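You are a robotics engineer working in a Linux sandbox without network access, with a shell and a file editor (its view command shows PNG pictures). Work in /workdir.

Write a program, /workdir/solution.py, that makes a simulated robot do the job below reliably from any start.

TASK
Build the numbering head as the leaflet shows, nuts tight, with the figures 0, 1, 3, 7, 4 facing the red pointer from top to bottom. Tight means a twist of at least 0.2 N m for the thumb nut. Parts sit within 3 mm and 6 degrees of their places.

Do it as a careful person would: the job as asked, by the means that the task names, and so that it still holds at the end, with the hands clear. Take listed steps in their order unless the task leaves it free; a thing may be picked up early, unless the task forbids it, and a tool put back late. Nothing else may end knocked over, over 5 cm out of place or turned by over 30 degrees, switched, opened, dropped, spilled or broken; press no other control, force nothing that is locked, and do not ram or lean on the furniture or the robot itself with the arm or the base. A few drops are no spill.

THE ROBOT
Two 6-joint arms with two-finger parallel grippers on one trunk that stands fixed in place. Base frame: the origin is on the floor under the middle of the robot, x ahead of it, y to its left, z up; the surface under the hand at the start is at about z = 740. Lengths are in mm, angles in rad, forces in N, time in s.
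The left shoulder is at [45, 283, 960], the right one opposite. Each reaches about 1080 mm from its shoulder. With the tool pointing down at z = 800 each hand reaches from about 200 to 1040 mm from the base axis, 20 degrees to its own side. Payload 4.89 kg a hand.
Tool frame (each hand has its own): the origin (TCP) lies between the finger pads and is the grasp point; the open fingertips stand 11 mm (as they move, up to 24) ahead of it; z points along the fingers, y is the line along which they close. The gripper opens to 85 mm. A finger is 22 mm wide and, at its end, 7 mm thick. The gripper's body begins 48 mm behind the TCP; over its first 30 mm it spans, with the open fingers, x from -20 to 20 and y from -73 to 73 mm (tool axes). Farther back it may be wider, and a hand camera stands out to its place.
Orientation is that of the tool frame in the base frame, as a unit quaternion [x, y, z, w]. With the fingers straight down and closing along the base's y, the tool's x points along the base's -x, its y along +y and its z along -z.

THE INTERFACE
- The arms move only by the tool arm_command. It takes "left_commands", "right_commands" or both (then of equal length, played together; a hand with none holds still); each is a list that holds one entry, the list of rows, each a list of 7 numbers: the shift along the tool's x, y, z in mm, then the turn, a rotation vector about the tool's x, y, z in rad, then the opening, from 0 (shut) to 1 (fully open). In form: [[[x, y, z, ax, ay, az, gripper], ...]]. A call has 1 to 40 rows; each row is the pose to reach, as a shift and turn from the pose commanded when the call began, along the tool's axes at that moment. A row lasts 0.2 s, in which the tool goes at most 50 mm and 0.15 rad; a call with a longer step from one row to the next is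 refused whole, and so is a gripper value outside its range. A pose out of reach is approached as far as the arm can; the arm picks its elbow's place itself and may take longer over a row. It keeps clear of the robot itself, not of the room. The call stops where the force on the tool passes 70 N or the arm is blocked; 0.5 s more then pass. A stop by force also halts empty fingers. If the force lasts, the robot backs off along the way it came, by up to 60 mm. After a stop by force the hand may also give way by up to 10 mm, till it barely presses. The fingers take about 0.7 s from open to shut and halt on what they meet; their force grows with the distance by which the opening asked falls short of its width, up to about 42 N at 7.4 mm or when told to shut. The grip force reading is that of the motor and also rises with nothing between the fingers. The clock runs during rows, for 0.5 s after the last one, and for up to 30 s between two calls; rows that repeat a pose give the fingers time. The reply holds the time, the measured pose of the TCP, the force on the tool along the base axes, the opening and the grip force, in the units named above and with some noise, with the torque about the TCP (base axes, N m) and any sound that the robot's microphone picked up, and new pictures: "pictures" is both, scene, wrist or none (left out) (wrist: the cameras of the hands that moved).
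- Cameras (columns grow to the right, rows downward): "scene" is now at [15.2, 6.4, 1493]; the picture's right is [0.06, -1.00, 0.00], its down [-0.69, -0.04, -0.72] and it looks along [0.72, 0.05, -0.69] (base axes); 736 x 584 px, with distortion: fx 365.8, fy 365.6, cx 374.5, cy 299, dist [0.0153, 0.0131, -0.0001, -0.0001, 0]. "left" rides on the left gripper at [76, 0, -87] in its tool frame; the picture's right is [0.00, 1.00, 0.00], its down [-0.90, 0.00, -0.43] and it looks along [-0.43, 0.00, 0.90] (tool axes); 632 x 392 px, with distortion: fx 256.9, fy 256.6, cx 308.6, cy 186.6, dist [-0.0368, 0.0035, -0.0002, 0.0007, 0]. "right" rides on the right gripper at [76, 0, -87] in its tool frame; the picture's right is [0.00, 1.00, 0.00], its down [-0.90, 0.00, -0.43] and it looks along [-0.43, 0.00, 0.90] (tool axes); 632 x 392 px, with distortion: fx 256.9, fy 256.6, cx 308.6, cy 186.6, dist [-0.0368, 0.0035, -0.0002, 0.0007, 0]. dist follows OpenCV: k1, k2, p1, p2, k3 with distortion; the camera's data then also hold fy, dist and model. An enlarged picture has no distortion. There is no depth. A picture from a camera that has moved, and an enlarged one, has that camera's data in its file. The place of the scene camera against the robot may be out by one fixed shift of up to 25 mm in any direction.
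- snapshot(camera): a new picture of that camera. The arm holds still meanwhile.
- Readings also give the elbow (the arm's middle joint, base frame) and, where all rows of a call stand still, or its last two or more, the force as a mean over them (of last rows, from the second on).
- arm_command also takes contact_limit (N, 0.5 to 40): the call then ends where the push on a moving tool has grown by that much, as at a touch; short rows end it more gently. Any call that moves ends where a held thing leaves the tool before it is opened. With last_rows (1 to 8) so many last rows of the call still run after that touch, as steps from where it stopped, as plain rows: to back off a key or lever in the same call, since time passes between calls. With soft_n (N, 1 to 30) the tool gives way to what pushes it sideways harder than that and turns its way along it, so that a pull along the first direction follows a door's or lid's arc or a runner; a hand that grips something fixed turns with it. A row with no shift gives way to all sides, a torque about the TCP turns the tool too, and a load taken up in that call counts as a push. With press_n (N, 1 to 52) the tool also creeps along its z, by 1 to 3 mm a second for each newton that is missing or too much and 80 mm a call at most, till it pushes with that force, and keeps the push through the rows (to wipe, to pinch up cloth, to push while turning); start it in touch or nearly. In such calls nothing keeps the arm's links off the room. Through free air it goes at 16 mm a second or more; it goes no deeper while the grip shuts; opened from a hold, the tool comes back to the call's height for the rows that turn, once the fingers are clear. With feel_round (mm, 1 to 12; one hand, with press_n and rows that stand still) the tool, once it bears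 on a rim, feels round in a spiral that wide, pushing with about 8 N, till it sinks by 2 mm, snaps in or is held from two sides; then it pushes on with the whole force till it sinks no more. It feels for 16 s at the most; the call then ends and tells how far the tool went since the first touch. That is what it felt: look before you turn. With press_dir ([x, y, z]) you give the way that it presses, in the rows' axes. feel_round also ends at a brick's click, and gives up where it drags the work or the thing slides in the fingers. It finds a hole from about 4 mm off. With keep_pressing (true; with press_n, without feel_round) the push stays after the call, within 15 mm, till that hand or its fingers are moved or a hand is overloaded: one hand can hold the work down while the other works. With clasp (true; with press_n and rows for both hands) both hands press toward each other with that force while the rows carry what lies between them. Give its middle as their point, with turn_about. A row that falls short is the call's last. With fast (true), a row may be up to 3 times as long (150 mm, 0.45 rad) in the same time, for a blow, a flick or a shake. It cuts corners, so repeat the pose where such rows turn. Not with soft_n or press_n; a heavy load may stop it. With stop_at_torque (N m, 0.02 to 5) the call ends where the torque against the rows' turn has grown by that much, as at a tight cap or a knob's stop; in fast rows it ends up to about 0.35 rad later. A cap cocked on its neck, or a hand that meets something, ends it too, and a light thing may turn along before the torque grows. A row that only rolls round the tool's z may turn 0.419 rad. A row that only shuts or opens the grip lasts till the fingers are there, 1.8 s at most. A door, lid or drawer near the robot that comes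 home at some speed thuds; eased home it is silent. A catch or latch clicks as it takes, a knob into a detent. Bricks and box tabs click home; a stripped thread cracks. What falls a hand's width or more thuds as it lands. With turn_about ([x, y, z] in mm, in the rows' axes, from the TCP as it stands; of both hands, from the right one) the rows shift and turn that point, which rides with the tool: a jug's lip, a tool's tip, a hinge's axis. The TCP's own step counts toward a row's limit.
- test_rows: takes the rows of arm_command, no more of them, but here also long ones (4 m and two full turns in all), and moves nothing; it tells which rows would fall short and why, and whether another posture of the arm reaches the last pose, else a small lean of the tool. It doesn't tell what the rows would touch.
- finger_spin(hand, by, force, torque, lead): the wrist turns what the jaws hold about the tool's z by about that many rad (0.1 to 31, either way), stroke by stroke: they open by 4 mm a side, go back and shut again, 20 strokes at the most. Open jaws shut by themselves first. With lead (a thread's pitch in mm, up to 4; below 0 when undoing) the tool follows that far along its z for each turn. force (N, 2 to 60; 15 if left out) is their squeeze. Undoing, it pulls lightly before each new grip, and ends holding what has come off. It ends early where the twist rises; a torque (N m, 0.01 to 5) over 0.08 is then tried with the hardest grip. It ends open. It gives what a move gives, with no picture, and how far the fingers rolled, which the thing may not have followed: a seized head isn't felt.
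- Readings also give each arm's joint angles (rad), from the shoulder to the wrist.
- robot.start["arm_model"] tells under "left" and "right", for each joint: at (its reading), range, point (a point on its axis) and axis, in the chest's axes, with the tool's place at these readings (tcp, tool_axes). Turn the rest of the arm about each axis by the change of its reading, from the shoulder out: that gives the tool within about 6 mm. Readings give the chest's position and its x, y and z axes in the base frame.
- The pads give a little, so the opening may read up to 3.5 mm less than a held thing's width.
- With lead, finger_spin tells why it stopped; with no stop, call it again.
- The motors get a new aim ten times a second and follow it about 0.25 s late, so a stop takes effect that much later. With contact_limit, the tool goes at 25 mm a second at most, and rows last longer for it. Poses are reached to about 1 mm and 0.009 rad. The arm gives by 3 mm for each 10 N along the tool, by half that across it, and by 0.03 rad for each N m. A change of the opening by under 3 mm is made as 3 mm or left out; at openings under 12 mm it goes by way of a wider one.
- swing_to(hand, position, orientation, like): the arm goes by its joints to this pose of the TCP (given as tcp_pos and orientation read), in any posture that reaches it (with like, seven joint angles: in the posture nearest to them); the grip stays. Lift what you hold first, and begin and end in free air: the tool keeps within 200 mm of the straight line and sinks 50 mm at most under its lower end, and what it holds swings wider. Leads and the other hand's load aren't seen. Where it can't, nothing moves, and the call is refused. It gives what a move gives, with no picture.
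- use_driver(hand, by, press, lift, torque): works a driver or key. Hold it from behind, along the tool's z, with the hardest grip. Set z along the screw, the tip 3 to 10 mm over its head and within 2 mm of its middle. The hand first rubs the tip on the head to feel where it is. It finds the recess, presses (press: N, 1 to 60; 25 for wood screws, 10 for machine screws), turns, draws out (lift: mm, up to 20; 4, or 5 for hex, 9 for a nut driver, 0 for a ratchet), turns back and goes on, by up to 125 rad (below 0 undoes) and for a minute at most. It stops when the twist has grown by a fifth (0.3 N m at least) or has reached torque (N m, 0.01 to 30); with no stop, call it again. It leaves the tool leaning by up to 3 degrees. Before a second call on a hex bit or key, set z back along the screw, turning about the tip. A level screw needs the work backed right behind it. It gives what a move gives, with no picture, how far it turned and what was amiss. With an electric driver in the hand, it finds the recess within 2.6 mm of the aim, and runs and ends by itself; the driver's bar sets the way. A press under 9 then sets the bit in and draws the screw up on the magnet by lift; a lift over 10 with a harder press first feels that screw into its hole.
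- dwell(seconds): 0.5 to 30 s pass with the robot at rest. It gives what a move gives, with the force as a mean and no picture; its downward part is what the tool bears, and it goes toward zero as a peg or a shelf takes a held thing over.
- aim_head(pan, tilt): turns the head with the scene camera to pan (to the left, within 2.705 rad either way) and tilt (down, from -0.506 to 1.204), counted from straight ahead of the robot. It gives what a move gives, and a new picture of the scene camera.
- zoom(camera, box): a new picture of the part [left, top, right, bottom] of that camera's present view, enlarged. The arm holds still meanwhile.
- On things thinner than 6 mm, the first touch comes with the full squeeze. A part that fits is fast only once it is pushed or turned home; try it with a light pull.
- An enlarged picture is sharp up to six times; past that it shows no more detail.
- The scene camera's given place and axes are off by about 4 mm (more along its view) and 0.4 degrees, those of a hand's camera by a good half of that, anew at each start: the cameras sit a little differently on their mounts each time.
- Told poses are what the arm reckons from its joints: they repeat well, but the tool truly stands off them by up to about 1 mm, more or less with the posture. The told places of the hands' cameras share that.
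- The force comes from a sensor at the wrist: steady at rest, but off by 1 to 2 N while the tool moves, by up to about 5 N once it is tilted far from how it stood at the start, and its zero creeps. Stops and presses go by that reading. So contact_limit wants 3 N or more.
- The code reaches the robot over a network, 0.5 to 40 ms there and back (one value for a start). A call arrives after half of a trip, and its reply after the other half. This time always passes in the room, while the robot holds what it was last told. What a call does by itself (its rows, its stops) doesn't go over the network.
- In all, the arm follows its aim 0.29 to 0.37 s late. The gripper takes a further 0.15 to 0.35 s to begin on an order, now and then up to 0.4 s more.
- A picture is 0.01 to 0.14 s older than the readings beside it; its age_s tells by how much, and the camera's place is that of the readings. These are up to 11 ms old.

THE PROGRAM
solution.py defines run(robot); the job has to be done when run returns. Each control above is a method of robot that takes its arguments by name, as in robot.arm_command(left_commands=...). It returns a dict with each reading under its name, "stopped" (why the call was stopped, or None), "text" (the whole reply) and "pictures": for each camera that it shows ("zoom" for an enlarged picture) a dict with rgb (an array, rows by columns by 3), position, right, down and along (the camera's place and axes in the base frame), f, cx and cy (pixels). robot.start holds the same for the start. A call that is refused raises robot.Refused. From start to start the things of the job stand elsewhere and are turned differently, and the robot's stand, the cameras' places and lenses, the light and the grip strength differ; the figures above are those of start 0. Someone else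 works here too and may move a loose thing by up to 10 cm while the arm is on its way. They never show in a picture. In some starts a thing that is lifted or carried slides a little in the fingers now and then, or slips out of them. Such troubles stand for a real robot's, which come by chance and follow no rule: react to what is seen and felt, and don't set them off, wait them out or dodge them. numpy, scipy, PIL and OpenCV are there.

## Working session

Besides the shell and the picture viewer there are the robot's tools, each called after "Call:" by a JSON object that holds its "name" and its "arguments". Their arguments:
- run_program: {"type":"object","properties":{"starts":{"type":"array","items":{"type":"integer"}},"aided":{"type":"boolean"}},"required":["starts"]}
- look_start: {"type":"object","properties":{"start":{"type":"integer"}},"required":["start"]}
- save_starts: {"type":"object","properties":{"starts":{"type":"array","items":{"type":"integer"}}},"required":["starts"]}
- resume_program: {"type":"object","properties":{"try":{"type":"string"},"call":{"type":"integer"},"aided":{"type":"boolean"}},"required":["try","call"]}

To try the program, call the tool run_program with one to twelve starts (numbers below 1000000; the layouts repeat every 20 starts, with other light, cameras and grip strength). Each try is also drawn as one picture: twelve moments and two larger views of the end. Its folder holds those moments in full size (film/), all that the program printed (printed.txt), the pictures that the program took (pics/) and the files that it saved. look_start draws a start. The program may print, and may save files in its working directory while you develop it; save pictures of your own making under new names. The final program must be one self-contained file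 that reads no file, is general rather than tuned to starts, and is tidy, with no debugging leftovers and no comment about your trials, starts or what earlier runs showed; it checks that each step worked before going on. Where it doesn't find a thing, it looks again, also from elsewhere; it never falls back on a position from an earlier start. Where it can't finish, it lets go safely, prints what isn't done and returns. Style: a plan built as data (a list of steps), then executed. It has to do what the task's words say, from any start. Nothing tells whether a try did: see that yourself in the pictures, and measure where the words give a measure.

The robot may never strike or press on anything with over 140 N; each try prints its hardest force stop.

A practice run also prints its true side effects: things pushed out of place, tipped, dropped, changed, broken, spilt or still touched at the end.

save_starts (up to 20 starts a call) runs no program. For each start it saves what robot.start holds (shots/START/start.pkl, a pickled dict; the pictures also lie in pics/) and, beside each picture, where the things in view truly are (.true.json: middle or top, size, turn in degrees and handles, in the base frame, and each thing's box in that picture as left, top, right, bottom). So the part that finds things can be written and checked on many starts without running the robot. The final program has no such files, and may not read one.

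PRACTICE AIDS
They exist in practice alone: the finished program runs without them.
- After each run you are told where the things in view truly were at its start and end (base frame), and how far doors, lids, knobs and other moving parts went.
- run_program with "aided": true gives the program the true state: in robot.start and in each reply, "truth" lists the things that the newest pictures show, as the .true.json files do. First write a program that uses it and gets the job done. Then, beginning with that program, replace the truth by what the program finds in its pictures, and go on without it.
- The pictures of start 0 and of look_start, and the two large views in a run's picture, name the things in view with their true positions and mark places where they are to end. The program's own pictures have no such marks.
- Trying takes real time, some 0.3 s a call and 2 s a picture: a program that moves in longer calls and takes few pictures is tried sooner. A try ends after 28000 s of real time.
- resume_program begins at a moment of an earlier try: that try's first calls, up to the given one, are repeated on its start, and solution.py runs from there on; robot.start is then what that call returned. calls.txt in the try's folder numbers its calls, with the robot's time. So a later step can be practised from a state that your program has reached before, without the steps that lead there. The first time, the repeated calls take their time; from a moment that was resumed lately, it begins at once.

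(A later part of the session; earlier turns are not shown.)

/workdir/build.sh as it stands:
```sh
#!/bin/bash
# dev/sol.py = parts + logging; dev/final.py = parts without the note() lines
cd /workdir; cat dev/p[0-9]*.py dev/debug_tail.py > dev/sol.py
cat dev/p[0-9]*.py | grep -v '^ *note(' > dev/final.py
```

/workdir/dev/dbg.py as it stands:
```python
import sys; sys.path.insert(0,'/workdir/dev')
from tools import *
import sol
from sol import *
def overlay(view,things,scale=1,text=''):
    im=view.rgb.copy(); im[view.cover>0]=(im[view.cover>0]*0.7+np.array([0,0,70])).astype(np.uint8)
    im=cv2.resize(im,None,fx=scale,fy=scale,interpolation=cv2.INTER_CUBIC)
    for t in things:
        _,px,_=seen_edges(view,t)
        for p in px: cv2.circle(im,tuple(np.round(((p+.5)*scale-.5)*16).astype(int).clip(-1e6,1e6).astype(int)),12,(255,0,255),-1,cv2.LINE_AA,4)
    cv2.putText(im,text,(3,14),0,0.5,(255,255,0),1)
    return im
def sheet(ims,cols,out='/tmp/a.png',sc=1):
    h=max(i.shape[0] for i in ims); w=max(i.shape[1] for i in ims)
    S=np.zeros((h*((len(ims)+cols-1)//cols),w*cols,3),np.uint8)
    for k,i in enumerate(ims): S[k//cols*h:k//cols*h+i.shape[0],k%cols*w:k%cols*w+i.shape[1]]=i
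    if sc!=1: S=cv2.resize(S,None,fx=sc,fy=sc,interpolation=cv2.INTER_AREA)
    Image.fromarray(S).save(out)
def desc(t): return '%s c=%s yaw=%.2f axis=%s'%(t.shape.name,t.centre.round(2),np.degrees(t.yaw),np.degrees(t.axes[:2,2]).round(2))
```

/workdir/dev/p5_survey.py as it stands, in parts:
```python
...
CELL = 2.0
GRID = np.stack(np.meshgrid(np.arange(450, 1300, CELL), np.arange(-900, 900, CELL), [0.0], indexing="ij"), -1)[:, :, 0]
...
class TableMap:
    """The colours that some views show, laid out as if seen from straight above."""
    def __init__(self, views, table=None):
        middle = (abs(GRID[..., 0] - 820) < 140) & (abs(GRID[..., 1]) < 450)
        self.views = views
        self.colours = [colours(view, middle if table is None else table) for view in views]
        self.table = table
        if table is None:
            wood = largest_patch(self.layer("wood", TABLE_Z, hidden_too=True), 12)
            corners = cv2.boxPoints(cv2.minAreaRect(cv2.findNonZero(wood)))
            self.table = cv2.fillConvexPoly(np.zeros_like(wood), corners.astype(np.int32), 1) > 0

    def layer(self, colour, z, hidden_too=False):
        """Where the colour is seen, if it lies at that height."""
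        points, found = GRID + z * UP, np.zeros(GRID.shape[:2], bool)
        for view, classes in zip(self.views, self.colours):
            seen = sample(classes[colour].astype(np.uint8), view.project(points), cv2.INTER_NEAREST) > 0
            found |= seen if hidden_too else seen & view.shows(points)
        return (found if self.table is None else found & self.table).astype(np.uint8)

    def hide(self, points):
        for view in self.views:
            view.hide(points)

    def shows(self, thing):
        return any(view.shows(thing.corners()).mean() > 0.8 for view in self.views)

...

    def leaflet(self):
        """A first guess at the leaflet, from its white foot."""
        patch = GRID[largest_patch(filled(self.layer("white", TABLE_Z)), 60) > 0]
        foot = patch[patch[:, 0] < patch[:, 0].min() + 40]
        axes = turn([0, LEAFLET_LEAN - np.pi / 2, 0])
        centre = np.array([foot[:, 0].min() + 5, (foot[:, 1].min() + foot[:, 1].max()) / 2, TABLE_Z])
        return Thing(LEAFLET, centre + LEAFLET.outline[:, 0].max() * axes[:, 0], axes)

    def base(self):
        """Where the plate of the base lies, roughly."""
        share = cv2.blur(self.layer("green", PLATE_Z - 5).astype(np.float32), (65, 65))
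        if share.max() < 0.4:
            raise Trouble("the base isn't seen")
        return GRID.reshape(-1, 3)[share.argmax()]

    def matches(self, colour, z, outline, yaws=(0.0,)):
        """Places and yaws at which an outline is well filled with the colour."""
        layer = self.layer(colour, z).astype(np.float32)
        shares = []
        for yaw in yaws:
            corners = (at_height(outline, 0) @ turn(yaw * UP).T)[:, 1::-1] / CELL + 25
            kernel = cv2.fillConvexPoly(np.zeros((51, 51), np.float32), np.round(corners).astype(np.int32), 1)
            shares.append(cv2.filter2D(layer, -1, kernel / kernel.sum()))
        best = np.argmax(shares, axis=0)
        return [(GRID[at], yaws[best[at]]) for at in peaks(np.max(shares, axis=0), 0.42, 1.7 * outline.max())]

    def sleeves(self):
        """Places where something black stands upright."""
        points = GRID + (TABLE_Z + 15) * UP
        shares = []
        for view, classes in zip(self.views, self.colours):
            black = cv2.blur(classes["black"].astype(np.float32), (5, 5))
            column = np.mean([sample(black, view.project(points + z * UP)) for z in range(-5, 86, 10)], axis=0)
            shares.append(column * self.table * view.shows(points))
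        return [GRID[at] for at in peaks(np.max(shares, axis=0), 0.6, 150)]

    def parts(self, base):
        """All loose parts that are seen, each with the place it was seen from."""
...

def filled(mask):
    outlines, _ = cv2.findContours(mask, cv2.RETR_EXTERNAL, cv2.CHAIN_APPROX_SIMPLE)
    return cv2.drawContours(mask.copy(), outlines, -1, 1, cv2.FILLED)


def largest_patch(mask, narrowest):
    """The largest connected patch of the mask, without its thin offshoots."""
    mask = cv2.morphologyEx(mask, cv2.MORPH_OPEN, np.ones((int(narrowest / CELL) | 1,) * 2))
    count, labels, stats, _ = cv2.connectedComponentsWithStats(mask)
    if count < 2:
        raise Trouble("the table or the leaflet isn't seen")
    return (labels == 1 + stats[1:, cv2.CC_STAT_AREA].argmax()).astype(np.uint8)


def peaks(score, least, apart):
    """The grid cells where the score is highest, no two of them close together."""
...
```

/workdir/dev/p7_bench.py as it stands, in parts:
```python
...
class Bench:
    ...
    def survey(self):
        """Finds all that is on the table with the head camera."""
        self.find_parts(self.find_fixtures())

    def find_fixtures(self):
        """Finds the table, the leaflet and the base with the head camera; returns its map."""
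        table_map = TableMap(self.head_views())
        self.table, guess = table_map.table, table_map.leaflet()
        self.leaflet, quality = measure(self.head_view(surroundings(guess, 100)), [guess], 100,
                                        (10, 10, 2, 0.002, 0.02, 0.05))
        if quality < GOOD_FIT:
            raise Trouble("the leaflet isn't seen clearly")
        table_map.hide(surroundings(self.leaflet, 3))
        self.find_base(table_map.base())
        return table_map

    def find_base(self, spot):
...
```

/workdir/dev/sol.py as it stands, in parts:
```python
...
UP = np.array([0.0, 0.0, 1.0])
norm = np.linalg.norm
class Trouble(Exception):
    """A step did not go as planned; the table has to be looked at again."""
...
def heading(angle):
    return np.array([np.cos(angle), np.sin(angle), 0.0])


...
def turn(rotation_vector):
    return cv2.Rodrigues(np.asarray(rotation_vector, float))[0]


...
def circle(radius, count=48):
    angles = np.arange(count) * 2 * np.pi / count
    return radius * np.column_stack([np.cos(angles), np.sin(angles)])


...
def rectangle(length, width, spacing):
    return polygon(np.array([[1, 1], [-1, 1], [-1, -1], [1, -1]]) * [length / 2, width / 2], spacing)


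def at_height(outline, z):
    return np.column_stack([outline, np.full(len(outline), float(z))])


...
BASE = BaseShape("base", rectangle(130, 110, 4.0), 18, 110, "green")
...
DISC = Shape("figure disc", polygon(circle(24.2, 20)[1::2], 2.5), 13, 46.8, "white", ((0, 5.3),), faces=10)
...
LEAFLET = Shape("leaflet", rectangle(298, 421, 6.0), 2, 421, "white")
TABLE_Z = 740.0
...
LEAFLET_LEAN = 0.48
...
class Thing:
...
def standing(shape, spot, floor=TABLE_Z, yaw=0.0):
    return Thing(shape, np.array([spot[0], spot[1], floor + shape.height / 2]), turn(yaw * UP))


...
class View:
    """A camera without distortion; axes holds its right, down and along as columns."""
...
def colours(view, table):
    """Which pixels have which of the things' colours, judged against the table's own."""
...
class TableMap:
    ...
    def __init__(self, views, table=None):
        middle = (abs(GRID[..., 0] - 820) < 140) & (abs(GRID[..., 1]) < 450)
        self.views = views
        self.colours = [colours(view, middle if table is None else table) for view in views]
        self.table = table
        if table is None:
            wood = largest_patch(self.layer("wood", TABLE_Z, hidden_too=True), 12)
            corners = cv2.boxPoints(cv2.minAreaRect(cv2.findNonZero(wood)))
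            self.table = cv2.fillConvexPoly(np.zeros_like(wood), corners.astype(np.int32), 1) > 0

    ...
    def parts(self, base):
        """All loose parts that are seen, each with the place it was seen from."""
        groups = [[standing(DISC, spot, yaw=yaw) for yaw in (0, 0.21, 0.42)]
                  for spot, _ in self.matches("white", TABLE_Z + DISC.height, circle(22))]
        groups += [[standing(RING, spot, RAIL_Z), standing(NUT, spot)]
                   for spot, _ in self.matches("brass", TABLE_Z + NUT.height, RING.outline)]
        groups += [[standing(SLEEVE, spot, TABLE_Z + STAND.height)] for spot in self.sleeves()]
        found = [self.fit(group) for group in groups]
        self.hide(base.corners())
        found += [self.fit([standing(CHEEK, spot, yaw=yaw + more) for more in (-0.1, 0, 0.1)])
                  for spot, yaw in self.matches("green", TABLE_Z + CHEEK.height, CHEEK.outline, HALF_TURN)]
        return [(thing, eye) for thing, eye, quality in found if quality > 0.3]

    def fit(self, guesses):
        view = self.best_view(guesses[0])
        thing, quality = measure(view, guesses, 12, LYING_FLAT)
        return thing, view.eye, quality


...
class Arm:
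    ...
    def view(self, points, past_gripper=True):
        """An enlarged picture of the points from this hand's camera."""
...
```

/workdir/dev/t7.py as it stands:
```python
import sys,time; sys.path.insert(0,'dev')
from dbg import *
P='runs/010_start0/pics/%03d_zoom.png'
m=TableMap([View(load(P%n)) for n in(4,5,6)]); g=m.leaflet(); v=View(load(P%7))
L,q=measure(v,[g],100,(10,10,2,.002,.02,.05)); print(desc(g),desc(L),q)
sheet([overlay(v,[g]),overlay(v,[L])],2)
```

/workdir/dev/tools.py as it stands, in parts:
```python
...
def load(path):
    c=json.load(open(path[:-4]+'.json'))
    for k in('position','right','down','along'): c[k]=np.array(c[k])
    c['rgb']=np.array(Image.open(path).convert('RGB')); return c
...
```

View /tmp/a.png

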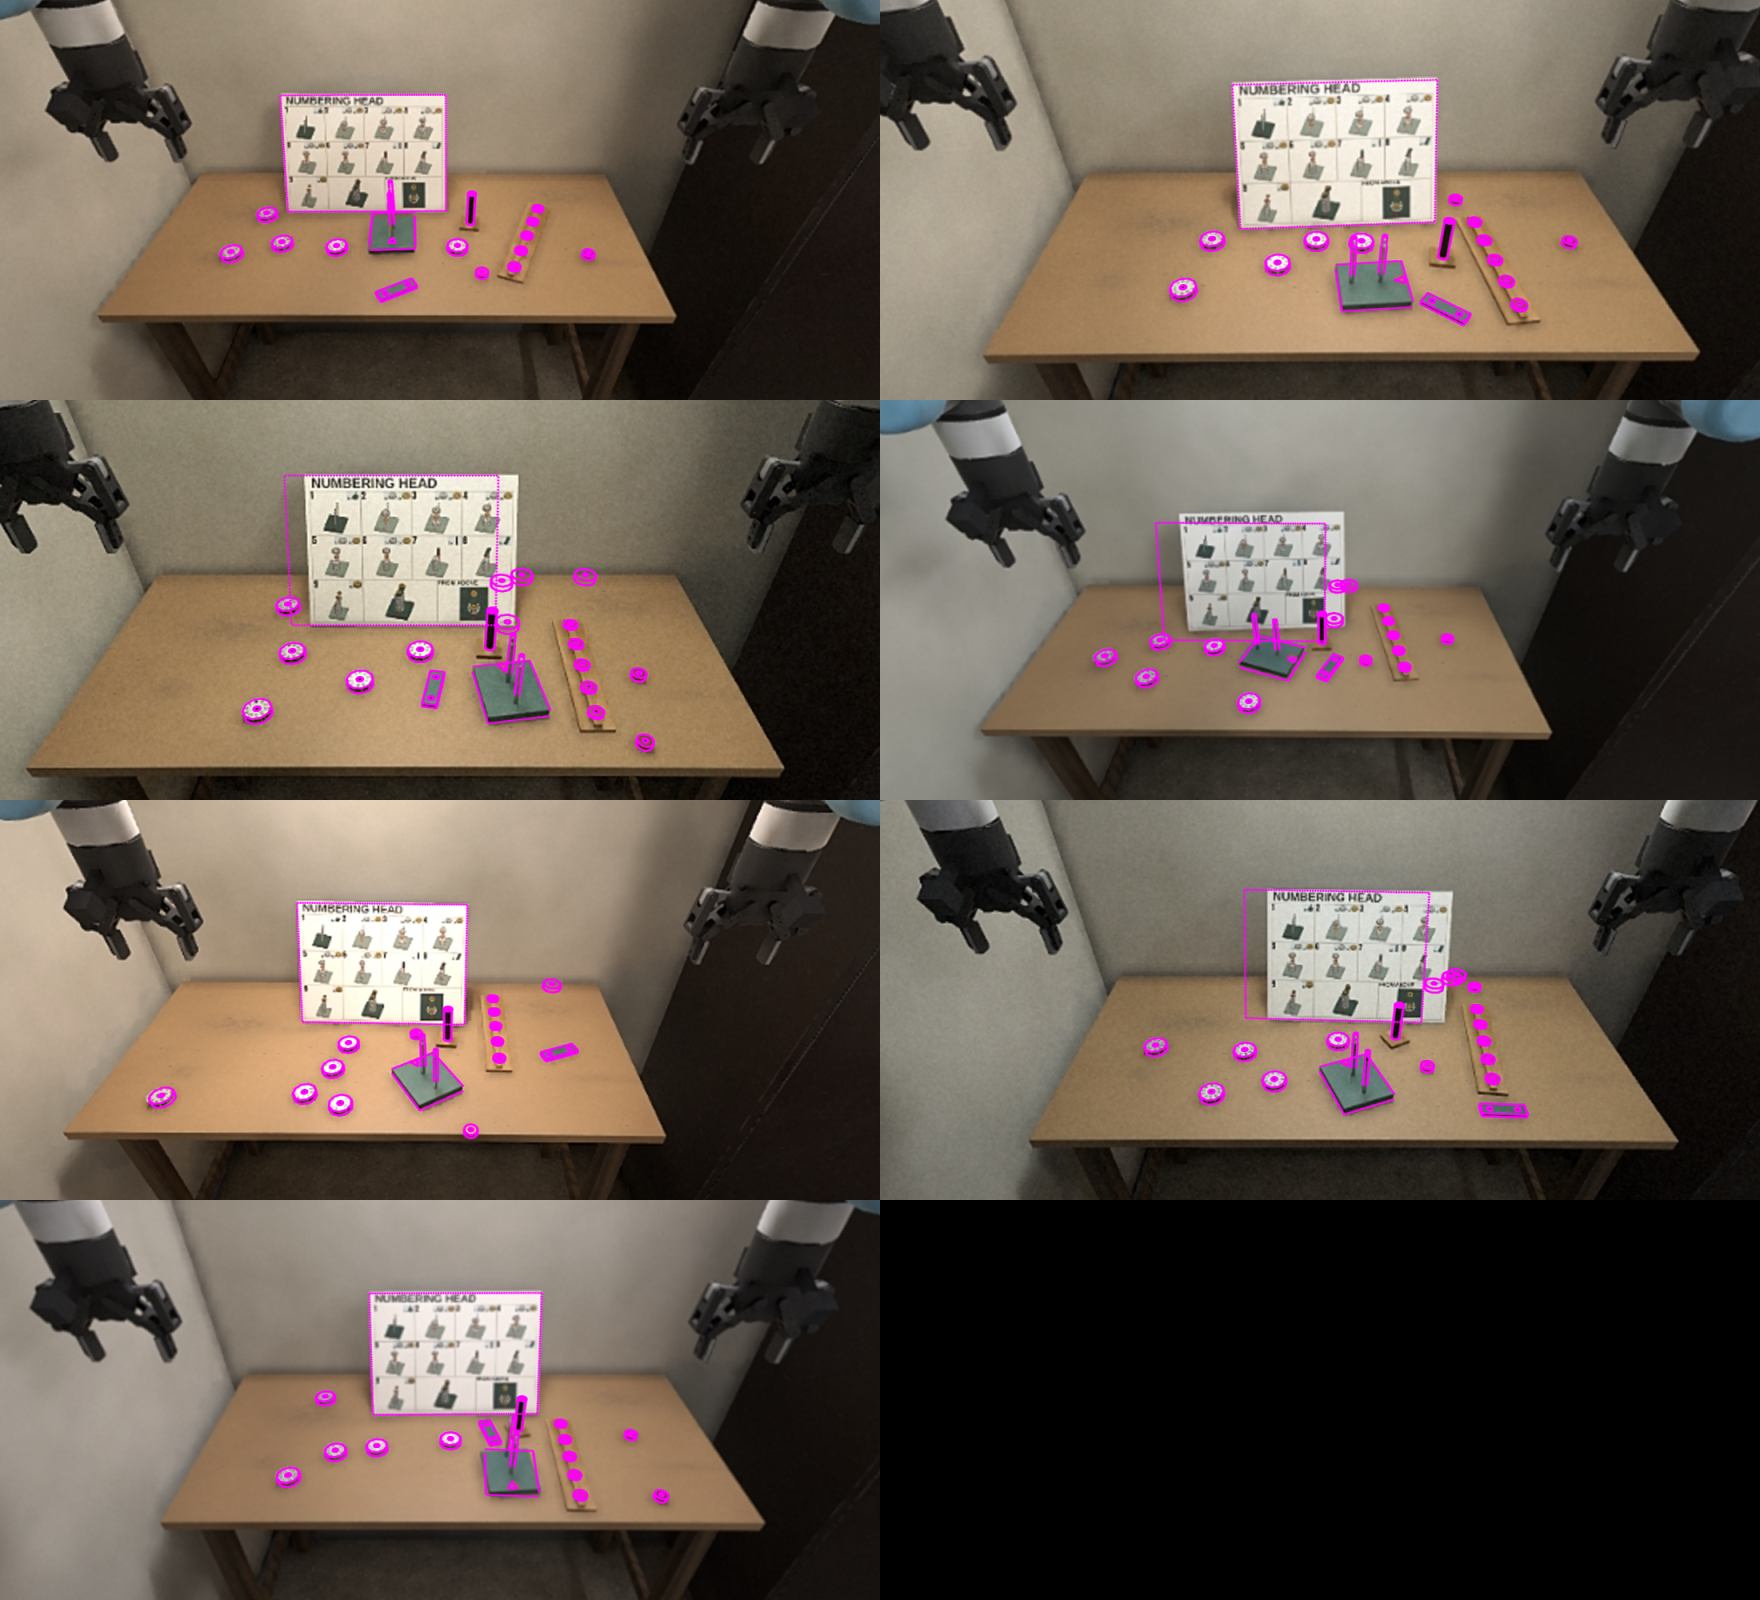

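```bash
cd /workdir && sed -i 's/(4,5,6)/(5,6,7)/; s/P%7/P%8/' dev/t7.py && python dev/t7.py
```

```text
leaflet c=[1015.81  146.    872.16] yaw=0.00 axis=[-50.82   0.  ] leaflet c=[1021.78   78.41  871.66] yaw=-3.05 axis=[-51.15   2.67] 0.3734743449102824
```

View /tmp/a.png

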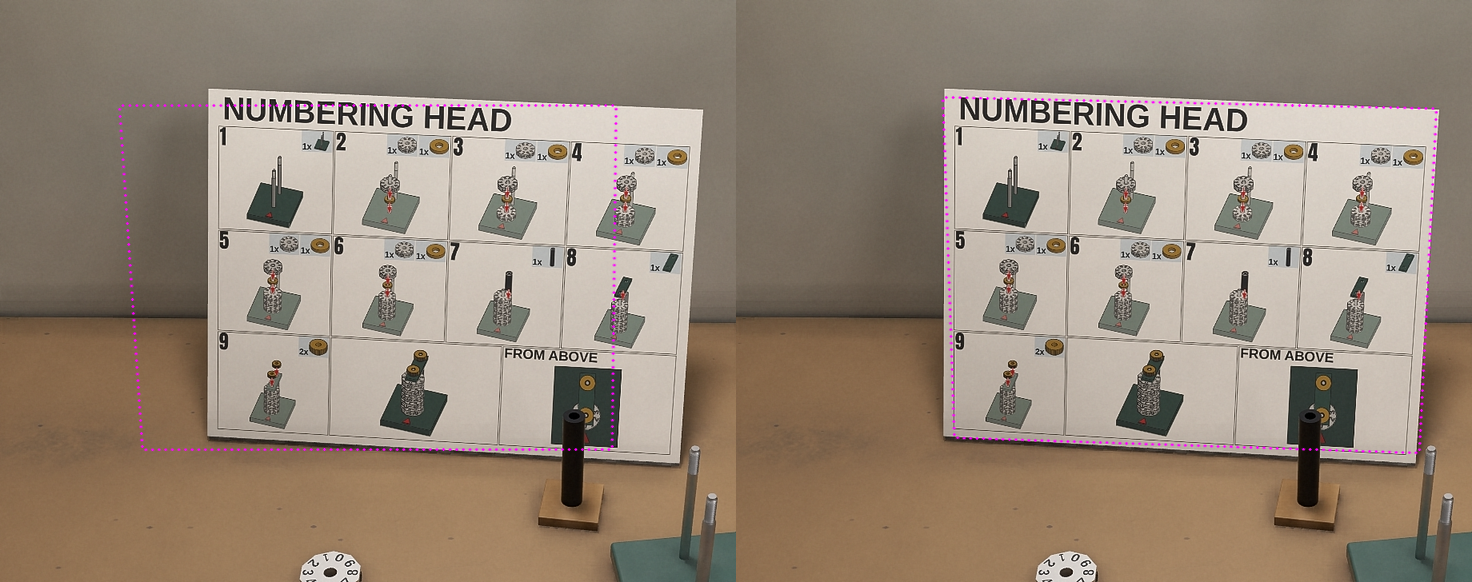

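```bash
cd /workdir && python - <<'E'
s=open('dev/p5_survey.py').read()
old=s[s.index("    def leaflet(self"):s.index("    def base(self")]
new='''    def leaflet(self):
        """The leaflet, found by its white foot; it leans back from there."""
        found = self.matches("white", TABLE_Z, rectangle(40, LEAFLET.width + 6, 50), np.arange(-8, 9) * 0.025, 0.25)
        if not found:
            raise Trouble("the leaflet isn't seen")
        spot, yaw = found[0]
        axes = turn(yaw * UP) @ turn([0, LEAFLET_LEAN - np.pi / 2, 0])
        foot = spot + TABLE_Z * UP - 22 * heading(yaw)
        return Thing(LEAFLET, foot + LEAFLET.outline[:, 0].max() * axes[:, 0], axes)

'''
s=s.replace(old,new)
old=s[s.index("    def matches(self"):s.index("    def sleeves(self")]
new='''    def matches(self, colour, z, outline, yaws=(0.0,), least=0.35):
        """Places and yaws at which the colour fills an outline but not the band round it."""
        layer, half = self.layer(colour, z).astype(np.float32), int(norm(outline, axis=1).max() / CELL) + 10
        scores = []
        for yaw in yaws:
            corners = np.round((at_height(outline, 0) @ turn(yaw * UP).T)[:, 1::-1] / CELL + half)
            inside = cv2.fillConvexPoly(np.zeros((2 * half + 1,) * 2, np.float32), corners.astype(np.int32), 1)
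            band = cv2.dilate(inside, np.ones((15, 15))) - inside
            scores.append(cv2.filter2D(layer, -1, inside / inside.sum() - band / band.sum()))
        best = np.argmax(scores, axis=0)
        return [(GRID[at], yaws[best[at]]) for at in peaks(np.max(scores, axis=0), least, 1.7 * outline.max())]

'''
s=s.replace(old,new)
s=s.replace(s[s.index("def filled(mask)"):s.index("def largest_patch")],"")
s=s.replace("the table or the leaflet isn't seen","the table isn't seen")
open('dev/p5_survey.py','w').write(s)
s=open('dev/p7_bench.py').read()
old=s[s.index("        self.table, guess ="):s.index("        self.find_base(table_map.base())")]
s=s.replace(old,'''        self.table, self.leaflet = table_map.table, table_map.leaflet()
        table_map.hide(self.leaflet.corners())
''')
open('dev/p7_bench.py','w').write(s)
E
./build.sh; cat > dev/t6.py <<'E'
import sys,time; sys.path.insert(0,'dev')
from dbg import *
ims=[]
SH={3:[-7.7,-6.7,-18.6],5:[-5.6,-14.6,-21.8],6:[8.6,-2.8,-13.5],7:[-2.3,-9.1,-20.4],14:[-17.8,2.2,-10.3],15:[-15.6,9.8,-16.3],18:[-.8,-6,-15]}
for s in SH:
    pics,tr=pickle.load(open(f'runs/009_start{s}/survey.pkl','rb')); t0=time.time()
    vs=[View(p,eye=p['position']+SH[s]) for p in pics[1:]]
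    m=TableMap(vs); L=m.leaflet()
    c=load(f'runs/009_start{s}/pics/003_scene.png'); w=View(c,eye=c['position']+SH[s])
    print(s,'leaflet',L.centre.round(),np.degrees(L.yaw).round(1))
    m.hide(L.corners())
    T=[t for t in tr[0] if 'base' in t['name']][0]; B=standing(BASE,T['centre'],yaw=np.radians(T['yaw']-90))
    P=[p for p,e in m.parts(B)]; out=[]
    for p in P:
        T=min(tr[0],key=lambda t:norm(p.centre[:2]-t['centre'][:2])+100*(t['name']!=p.shape.name)); out.append('%s %.0f'%(p.shape.name.split()[1],norm(p.centre[:2]-T['centre'][:2])))
    print('  ',len(P),sorted(out),round(time.time()-t0,1))
    ims.append(overlay(w,P+[B,L],2)[300:800,200:1300])
sheet(ims,2,sc=.6)
E
python dev/t6.py
```

```text
3 leaflet [1069.  192.  872.] 0.0
   15 ['cheek 2', 'disc 0', 'disc 0', 'disc 1', 'disc 1', 'disc 2', 'disc 321', 'nut 2', 'nut 3', 'ring 3', 'ring 3', 'ring 3', 'ring 3', 'ring 3', 'sleeve 3'] 3.5
5 leaflet [1001.  -54.  872.] 2.9
   15 ['cheek 1', 'disc 1', 'disc 1', 'disc 173', 'disc 2', 'disc 2', 'disc 3', 'nut 2', 'nut 3', 'ring 0', 'ring 1', 'ring 1', 'ring 1', 'ring 1', 'sleeve 1'] 3.2
6 leaflet [1171.   34.  872.] 0.0
   20 ['cheek 1', 'cheek 125', 'cheek 127', 'disc 0', 'disc 1', 'disc 1', 'disc 1', 'disc 104', 'disc 110', 'disc 2', 'disc 86', 'disc 93', 'nut 1', 'nut 1', 'ring 1', 'ring 1', 'ring 2', 'ring 2', 'ring 2', 'sleeve 2'] 3.2
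7 leaflet [1177.  190.  872.] 0.0
   19 ['cheek 156', 'cheek 208', 'cheek 3', 'disc 1', 'disc 1', 'disc 2', 'disc 2', 'disc 207', 'disc 3', 'disc 78', 'disc 93', 'nut 3', 'nut 6', 'ring 4', 'ring 5', 'ring 5', 'ring 5', 'ring 5', 'sleeve 5'] 3.4
14 leaflet [1173.  194.  872.] 0.0
   19 ['cheek 106', 'cheek 135', 'cheek 6', 'disc 1', 'disc 1', 'disc 1', 'disc 135', 'disc 2', 'disc 3', 'disc 81', 'disc 89', 'nut 3', 'nut 4', 'ring 5', 'ring 5', 'ring 5', 'ring 5', 'ring 6', 'sleeve 4'] 3.3
15 leaflet [1175. -116.  872.] 0.0
   20 ['cheek 119', 'cheek 142', 'cheek 2', 'disc 1', 'disc 1', 'disc 1', 'disc 1', 'disc 140', 'disc 147', 'disc 2', 'disc 246', 'disc 279', 'nut 0', 'nut 1', 'ring 1', 'ring 1', 'ring 2', 'ring 2', 'ring 2', 'sleeve 2'] 3.3
18 leaflet [1219.  -76.  872.] 0.0
   20 ['cheek 154', 'cheek 176', 'cheek 2', 'cheek 97', 'disc 0', 'disc 1', 'disc 1', 'disc 176', 'disc 2', 'disc 2', 'disc 55', 'disc 76', 'nut 1', 'nut 1', 'ring 0', 'ring 0', 'ring 0', 'ring 1', 'ring 1', 'sleeve 2'] 3.3
```

```bash
cd /workdir && python - <<'E'
s=open('dev/p5_survey.py').read()
s=s.replace("return (found if self.table is None else found & self.table).astype(np.uint8)","return found.astype(np.uint8)")
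s=s.replace("    def layer(self, colour, z, hidden_too=False):","    def layer(self, colour, z):").replace("found |= seen if hidden_too else seen & view.shows(points)","found |= seen & view.shows(points)").replace(", hidden_too=True","")
s=s.replace('''        best = np.argmax(scores, axis=0)
        return [(GRID[at], yaws[best[at]]) for at in peaks(np.max(scores, axis=0), least, 1.7 * outline.max())]''','''        best, score = np.argmax(scores, axis=0), np.max(scores, axis=0) * self.table
        return [(GRID[at], yaws[best[at]]) for at in peaks(score, least, 1.7 * outline.max())]''')
s=s.replace('''.astype(np.float32), (65, 65))
''','''.astype(np.float32), (65, 65)) * self.table
''')
open('dev/p5_survey.py','w').write(s)
E
./build.sh; python dev/t6.py
```

```text
3 leaflet [1069.  192.  872.] 0.0
   15 ['cheek 2', 'disc 0', 'disc 0', 'disc 1', 'disc 1', 'disc 2', 'disc 321', 'nut 2', 'nut 3', 'ring 3', 'ring 3', 'ring 3', 'ring 3', 'ring 3', 'sleeve 3'] 3.1
5 leaflet [1001.  -54.  872.] 2.9
   14 ['cheek 1', 'disc 1', 'disc 1', 'disc 2', 'disc 2', 'disc 3', 'nut 2', 'nut 3', 'ring 0', 'ring 1', 'ring 1', 'ring 1', 'ring 1', 'sleeve 1'] 3.0
6 leaflet [1019.   54.  872.] 0.0
   14 ['cheek 1', 'disc 0', 'disc 1', 'disc 1', 'disc 1', 'disc 2', 'nut 1', 'nut 1', 'ring 1', 'ring 1', 'ring 2', 'ring 2', 'ring 2', 'sleeve 1'] 3.1
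7 leaflet [1003.  138.  872.] 2.9
   14 ['cheek 3', 'disc 1', 'disc 1', 'disc 2', 'disc 2', 'disc 3', 'nut 3', 'nut 6', 'ring 4', 'ring 5', 'ring 5', 'ring 5', 'ring 5', 'sleeve 3'] 3.0
14 leaflet [1017.  150.  872.] -2.9
   15 ['cheek 6', 'disc 1', 'disc 1', 'disc 1', 'disc 2', 'disc 3', 'disc 92', 'nut 3', 'nut 4', 'ring 5', 'ring 5', 'ring 5', 'ring 5', 'ring 6', 'sleeve 4'] 3.1
15 leaflet [1015.  -78.  872.] -2.9
   14 ['cheek 2', 'disc 1', 'disc 1', 'disc 1', 'disc 1', 'disc 2', 'nut 0', 'nut 1', 'ring 1', 'ring 1', 'ring 2', 'ring 2', 'ring 2', 'sleeve 1'] 2.8
18 leaflet [1069.  -46.  872.] 0.0
   14 ['cheek 2', 'disc 0', 'disc 1', 'disc 1', 'disc 2', 'disc 2', 'nut 1', 'nut 1', 'ring 0', 'ring 0', 'ring 0', 'ring 1', 'ring 1', 'sleeve 1'] 2.8
```

```bash
cd /workdir && cat > dev/t8.py <<'E'
import sys,time; sys.path.insert(0,'dev')
from dbg import *
ims=[]
SH={3:[-7.7,-6.7,-18.6],14:[-17.8,2.2,-10.3],7:[-2.3,-9.1,-20.4],15:[-15.6,9.8,-16.3]}
for s in SH:
    pics,tr=pickle.load(open(f'runs/009_start{s}/survey.pkl','rb')); t0=time.time()
    vs=[View(p,eye=p['position']+SH[s]) for p in pics[1:]]
    m=TableMap(vs); L=m.leaflet(); m.hide(L.corners())
    im=np.zeros(GRID.shape,np.uint8)
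    for c,col in dict(wood=(120,80,40),white=(255,255,255),green=(0,200,0),brass=(255,255,0),black=(0,0,255)).items(): im[m.layer(c,750)>0]=col
    im[~m.table]//=2
    for sp,_ in m.matches('white',753,circle(22)):
        t,e,q=m.fit([standing(DISC,sp,yaw=y) for y in(0,.21,.42)]); print(s,sp,round(q,2)); cv2.circle(im,(int((sp[1]+900)/2),int((sp[0]-450)/2)),16,(255,0,0))
    ims.append(im[::-1,::-1])
sheet(ims,2)
E
python dev/t8.py | awk '{printf "%s | ", $0} END {print ""}'
```

```text
3 [830. 488.   0.] 0.73 | 3 [868. 378.   0.] 0.76 | 3 [984. 448.   0.] 0.74 | 3 [854. 242.   0.] 0.79 | 3 [854. -50.   0.] 0.79 | 3 [1192.  -44.    0.] 0.32 | 14 [862. 226.   0.] 0.79 | 14 [686. 600.   0.] 0.76 | 14 [666. 214.   0.] 0.82 | 14 [698. 296.   0.] 0.79 | 14 [778. 248.   0.] 0.74 | 14 [1144.  474.    0.] 0.26 | 14 [1144.  564.    0.] 0.29 | 14 [1140.  -94.    0.] 0.31 | 14 [1138. -216.    0.] 0.26 | 14 [1144.  526.    0.] 0.3 | 14 [1146.  666.    0.] 0.27 | 7 [742. 398.   0.] 0.68 | 7 [874. 404.   0.] 0.71 | 7 [666. 148.   0.] 0.78 | 7 [814. 522.   0.] 0.71 | 7 [854. 260.   0.] 0.73 | 7 [1142. -106.    0.] 0.24 | 7 [1148.  568.    0.] 0.22 | 15 [850. 376.   0.] 0.76 | 15 [834. 178.   0.] 0.76 | 15 [872. -30.   0.] 0.81 | 15 [706. 228.   0.] 0.77 | 15 [742. 104.   0.] 0.78 | 15 [1144. -358.    0.] 0.27 | 15 [1144.  230.    0.] 0.28 | 
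```

View /tmp/a.png

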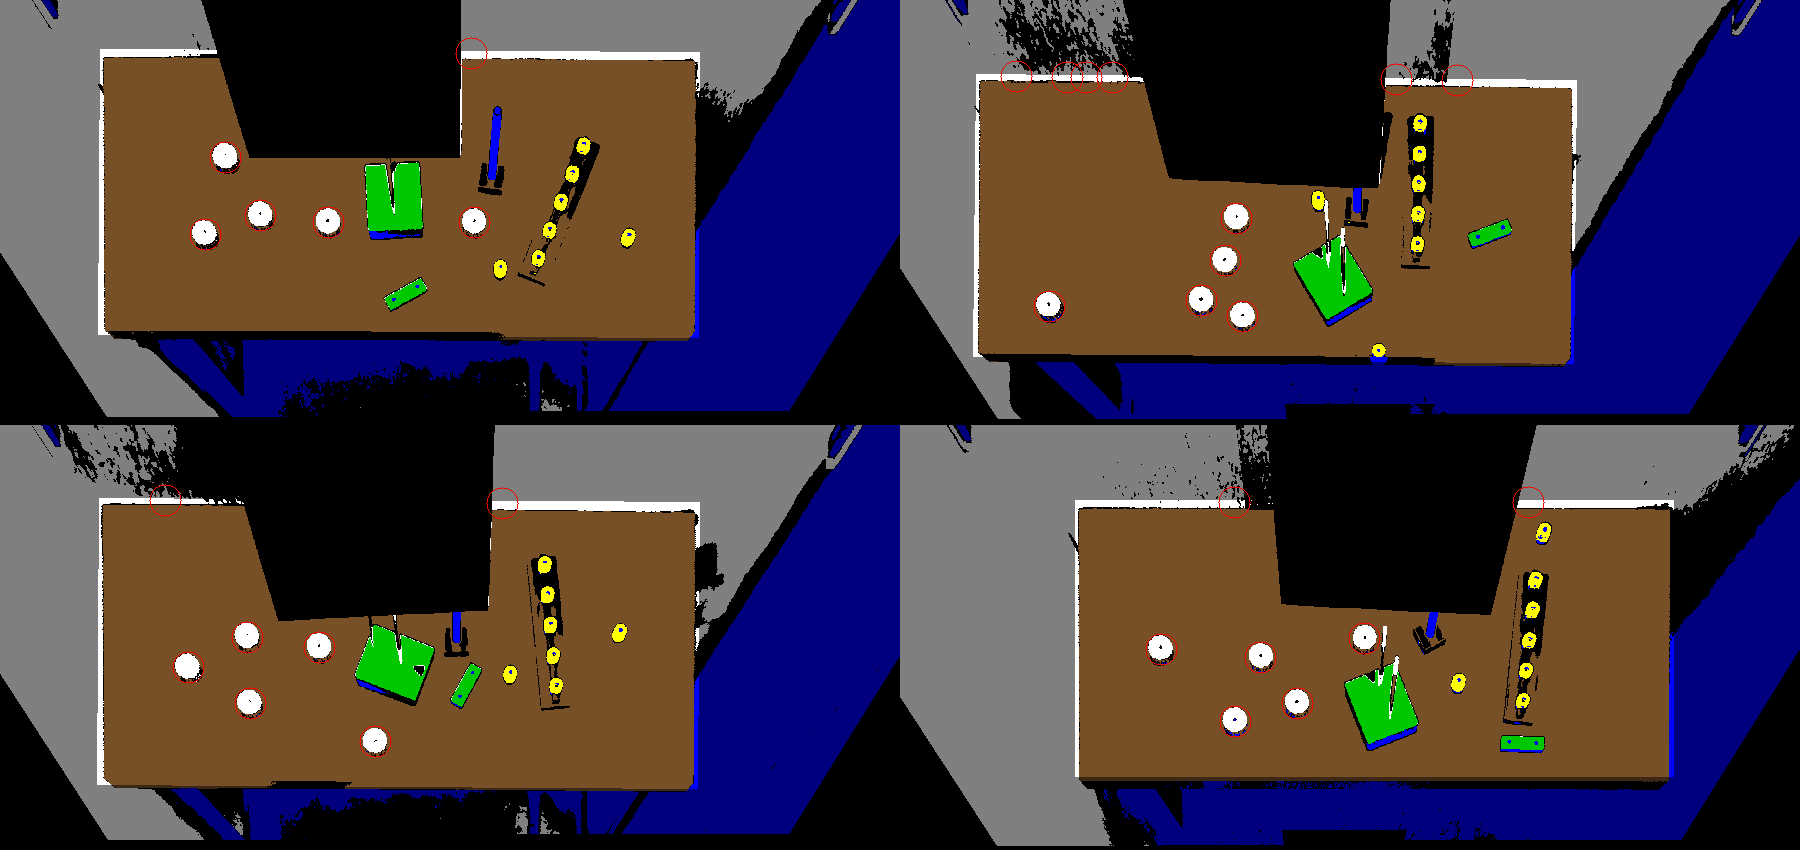

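```bash
cd /workdir && python - <<'E'
s=open('dev/p5_survey.py').read()
s=s.replace('''            corners = cv2.boxPoints(cv2.minAreaRect(cv2.findNonZero(wood)))
''','''            middle, size, angle = cv2.minAreaRect(cv2.findNonZero(wood))
            corners = cv2.boxPoints((middle, (size[0] - 20 / CELL, size[1] - 20 / CELL), angle))
''').replace("if quality > 0.3]","if quality > 0.38]")
s=s.replace('''        middle = (abs(GRID[..., 0] - 820) < 140) & (abs(GRID[..., 1]) < 450)
''','''        ahead = (abs(GRID[..., 0] - 820) < 140) & (abs(GRID[..., 1]) < 450)
''').replace("colours(view, middle if","colours(view, ahead if")
open('dev/p5_survey.py','w').write(s)
E
./build.sh; python dev/t6.py | grep -v leaflet | cut -c1-12 | tr '\n' ' '; cp dev/sol.py solution.py
```

```text
   14 ['chee    14 ['chee    14 ['chee    14 ['chee    14 ['chee    14 ['chee    14 ['chee 
```

Call:
{"name": "run_program", "arguments": {"starts": [0]}}

```text
start 0: the program ran to its end; ended at 834 s after 411 calls; force stops 0; side effects: none; picture: runs/011_start0/film.png
truly, at the start (base frame, mm): numbering head base middle [748.0, -120.0, 805.0], turned -82.0 degrees; spacer ring middle [819.0, -249.0, 758.0], turned -87.0 degrees; figure disc middle [658.0, 210.0, 746.0], turned 67.0 degrees; spacer ring middle [879.0, -246.0, 758.0], turned -87.0 degrees; figure disc middle [772.0, 165.0, 746.0], turned 72.0 degrees; spacer ring middle [939.0, -243.0, 758.0], turned -87.0 degrees; figure disc middle [659.0, 300.0, 746.0], turned -170.0 degrees; spacer ring middle [999.0, -239.0, 758.0], turned -87.0 degrees; figure disc middle [718.0, 32.0, 746.0], turned -57.0 degrees; spacer ring middle [1059.0, -236.0, 758.0], turned -87.0 degrees; figure disc middle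 [699.0, 493.0, 746.0], turned -139.0 degrees; distance sleeve middle [863.0, -26.0, 795.0], turned -98.0 degrees; top cheek middle [638.0, 104.0, 744.0], turned 155.0 degrees; thumb nut middle [654.0, -322.0, 747.0], turned -171.0 degrees; thumb nut middle [703.0, -353.0, 747.0], turned -111.0 degrees; spacer board middle [939.0, -243.0, 748.0], turned -87.0 degrees
truly, at the end (base frame, mm): numbering head base middle [748.0, -120.0, 805.0], turned -82.0 degrees; spacer ring middle [734.0, -122.0, 760.0], turned -89.0 degrees; figure disc middle [735.0, -121.0, 769.0], turned 133.0 degrees; spacer ring middle [734.0, -122.0, 778.0], turned -98.0 degrees; figure disc middle [734.0, -122.0, 841.0], turned -81.0 degrees; figure disc middle [735.0, -122.0, 787.0], turned 29.0 degrees; figure disc middle [734.0, -122.0, 823.0], turned -117.0 degrees; figure disc middle [734.0, -122.0, 805.0], turned 171.0 degrees; distance sleeve middle [787.0, -114.0, 803.0], turned -92.0 degrees; top cheek middle [762.0, -118.0, 852.0], turned 98.0 degrees; thumb nut middle [788.0, -114.0, 863.0], turned 172.0 degrees; thumb nut middle [604.0, -314.0, 747.0], turned -52.0 degrees
put on the front nut: the thumb nut slipped out of the fingers
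put on the front nut: the thumb nut isn't where it was
put on the front nut: the thumb nut isn't where it was
put on the front nut: the thumb nut isn't where it was
put on the front nut: the thumb nut isn't where it was
put on the front nut: the thumb nut isn't where it was
put on the front nut: the thumb nut isn't where it was
Not done: put on the front nut; tighten the front nut
```

```bash
cd /workdir; cut -c1-210 runs/011_start0/log.txt | sed -n '1,62p'
```

```text
0 t0 STEP find the base and the parts
9 t15 calibration base[ 748.98 -121.32  749.22] y-172.3 a[-0.3  0. ] 0.88
11 t19 calibration base[ 747.1  -121.35  749.27] y-172.1 a[0.  0.4] 0.76
13 t25 calibration base[ 749.45 -119.6   749.34] y-172.3 a[-0.  -0.2] 0.78
13 t25 eye error [ 0.1  -1.17 -0.3 ]
17 t36 calibration base[ 747.07 -120.12  749.03] y-172.0 a[0. 0.] 0.80
19 t39 calibration base[ 747.   -118.72  749.02] y-172.1 a[0.2 0.1] 0.82
21 t45 calibration base[ 748.51 -120.2   749.25] y-172.1 a[-0.  -0.1] 0.83
21 t45 eye error [ 0.51 -1.   -0.09]
21 t45 head shift [ 0.71  0.71 -2.12]
27 t52 survey base[ 748.11 -119.18  749.11] y-172.3 a[ 0.  -0.4] leaflet[1008.57   89.33  872.16] y-5.7 a[-50.6   5.1] board[ 938.01 -242.89  744.  ] y2.8 a[0. 0.] disc[706.5  499.36 746.5 ] y21.2 a[-0. -0.] di
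27 t52 STEP bring the base within reach
27 t52 STEP put on the ring under figure 4
27 t52 grasp right [ 817.73 -248.84  781.33   -1.      0.  ] 44 True
30 t67 part ring[ 819.26 -249.8   758.41] y2.9 a[-0.1  0.2] 0.85
30 t67 grasp right [ 819.26 -249.8   781.33   -1.      0.  ] 44 True
32 t70 part ring[ 819.24 -249.44  758.59] y3.1 a[-0.1  0.1] 0.78
32 t70 grasp right [ 819.24 -249.44  781.33   -1.      0.  ] 44 True
34 t75 grip [0.16 0.34 0.17] 24.10 [0.1, -0.1, 1.4]
37 t78 base base[ 748.44 -120.8   748.81] y-172.1 a[-0.1  0.3] 0.86
38 t78 held ring[-0.14  0.1  23.01] y119.9 a[ 0.  -0.1] 0.60 ring[-0.18  0.   22.91] y119.9 a[-0.1 -0.1]
40 t81 over [ -0.1    0.17 117.49]
41 t84 lowered 835.39 [ 0.3   0.47 77.39] [0.3, 0.2, 0.1]
44 t86 base base[ 748.43 -120.97  748.46] y-172.1 a[-0.1  0.3] 0.81
45 t86 seat ring[ 734.54 -122.34  760.56] y-171.3 a[-0.2  0.6] 0.70 ring[ 734.32 -122.34  760.5 ] y-172.1 a[0. 0.]
45 t86 STEP put on the disc with figure 4
45 t86 grasp right [661.78 213.09 763.14  -0.73   0.  ] 64.80 True
48 t93 part disc[658.56 209.76 746.88] y-23.2 a[-0.   0.3] 0.85
48 t93 grasp right [658.56 209.76 763.14  -0.72   0.  ] 64.80 True
50 t95 part disc[658.48 209.94 746.58] y-23.1 a[-0.1  0.2] 0.87
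50 t95 grasp right [658.48 209.94 763.14  -0.72   0.  ] 64.80 True
52 t98 grip [0.02 0.56 0.16] 46.80 [0.1, 0.6, 0.5]
55 t104 base base[ 748.79 -119.93  749.03] y-172.3 a[-0.2 -0. ] 0.83
56 t104 held disc[-0.45  0.1  16.56] y162.2 a[ 0.5 -0.2] 0.82 disc[-0.4   0.   16.72] y162.2 a[ 0.2 -0.2]
58 t107 over [  0.27  -0.48 112.24]
59 t110 lowered 829.24 [-0.33 -0.48 66.24] [0.4, 0.0, -0.1]
62 t112 base base[ 748.99 -119.92  749.1 ] y-172.3 a[-0.3 -0.1] 0.92
63 t112 seat disc[ 734.87 -121.79  769.95] y48.5 a[-0.1 -0. ] 0.72 disc[ 734.58 -121.98  769.5 ] y43.7 a[0. 0.]
66 t119 base base[ 749.03 -119.43  748.68] y-172.3 a[-0.1 -0.1] 0.80
68 t127 grip [ 0.34 -0.38  0.24] 46.80 [-2.1, -2.0, -1.8]
72 t131 base base[ 748.52 -119.58  749.1 ] y-172.3 a[-0.  -0.1] 0.84
73 t131 seat disc[ 734.62 -121.24  769.81] y43.1 a[-0.1 -0.1] 0.76 disc[ 734.55 -121.73  769.5 ] y43.7 a[0. 0.]
73 t131 STEP put on the ring under figure 7
73 t131 grasp right [ 877.86 -245.87  781.33    1.1     0.  ] 44 True
76 t138 part ring[ 878.86 -246.01  758.8 ] y2.7 a[-0.2 -0.2] 0.89
76 t138 grasp right [ 878.86 -246.01  781.33    1.1     0.  ] 44 True
78 t142 part ring[ 878.79 -246.2   758.58] y2.6 a[-0.1 -0. ] 0.82
78 t142 grasp right [ 878.79 -246.2   781.33    1.1     0.  ] 44 True
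80 t147 grip [ 0.61 -0.2   0.47] 24.10 [0.8, 0.4, 3.9]
83 t151 base base[ 748.64 -119.37  749.13] y-172.2 a[-0.2 -0.2] 0.87
84 t151 held ring[ 0.22  0.08 23.57] y-120.2 a[-0.3 -0.1] 0.64 ring[ 0.09  0.   23.21] y-120.2 a[ 0.  -0.3]
86 t154 over [-0.26  0.17 99.23]
87 t157 lowered 830.03 [-0.06  0.17 54.03] [0.2, 0.0, 0.6]
90 t160 base base[ 749.03 -119.39  748.55] y-172.3 a[-0.3 -0.2] 0.86
91 t160 seat ring[ 734.66 -121.32  778.42] y-171.8 a[-0.3 -0.3] 0.60 ring[ 734.62 -121.78  778.5 ] y-172.3 a[0. 0.]
91 t160 STEP put on the disc with figure 7
91 t160 grasp left [663.77 303.74 763.14  -0.49   0.  ] 64.80 True
95 t170 part disc[658.67 300.24 747.06] y99.5 a[0.1 0.2] 0.83
95 t170 grasp left [658.67 300.24 763.14  -0.46   0.  ] 64.80 True
97 t172 part disc[659.   300.16 747.04] y99.5 a[0.1 0. ] 0.88
97 t172 grasp left [659.   300.16 763.14  -0.46   0.  ] 64.80 True
99 t176 grip [-0.5   0.14  0.46] 46.80 [-0.1, 0.2, 0.6]
```

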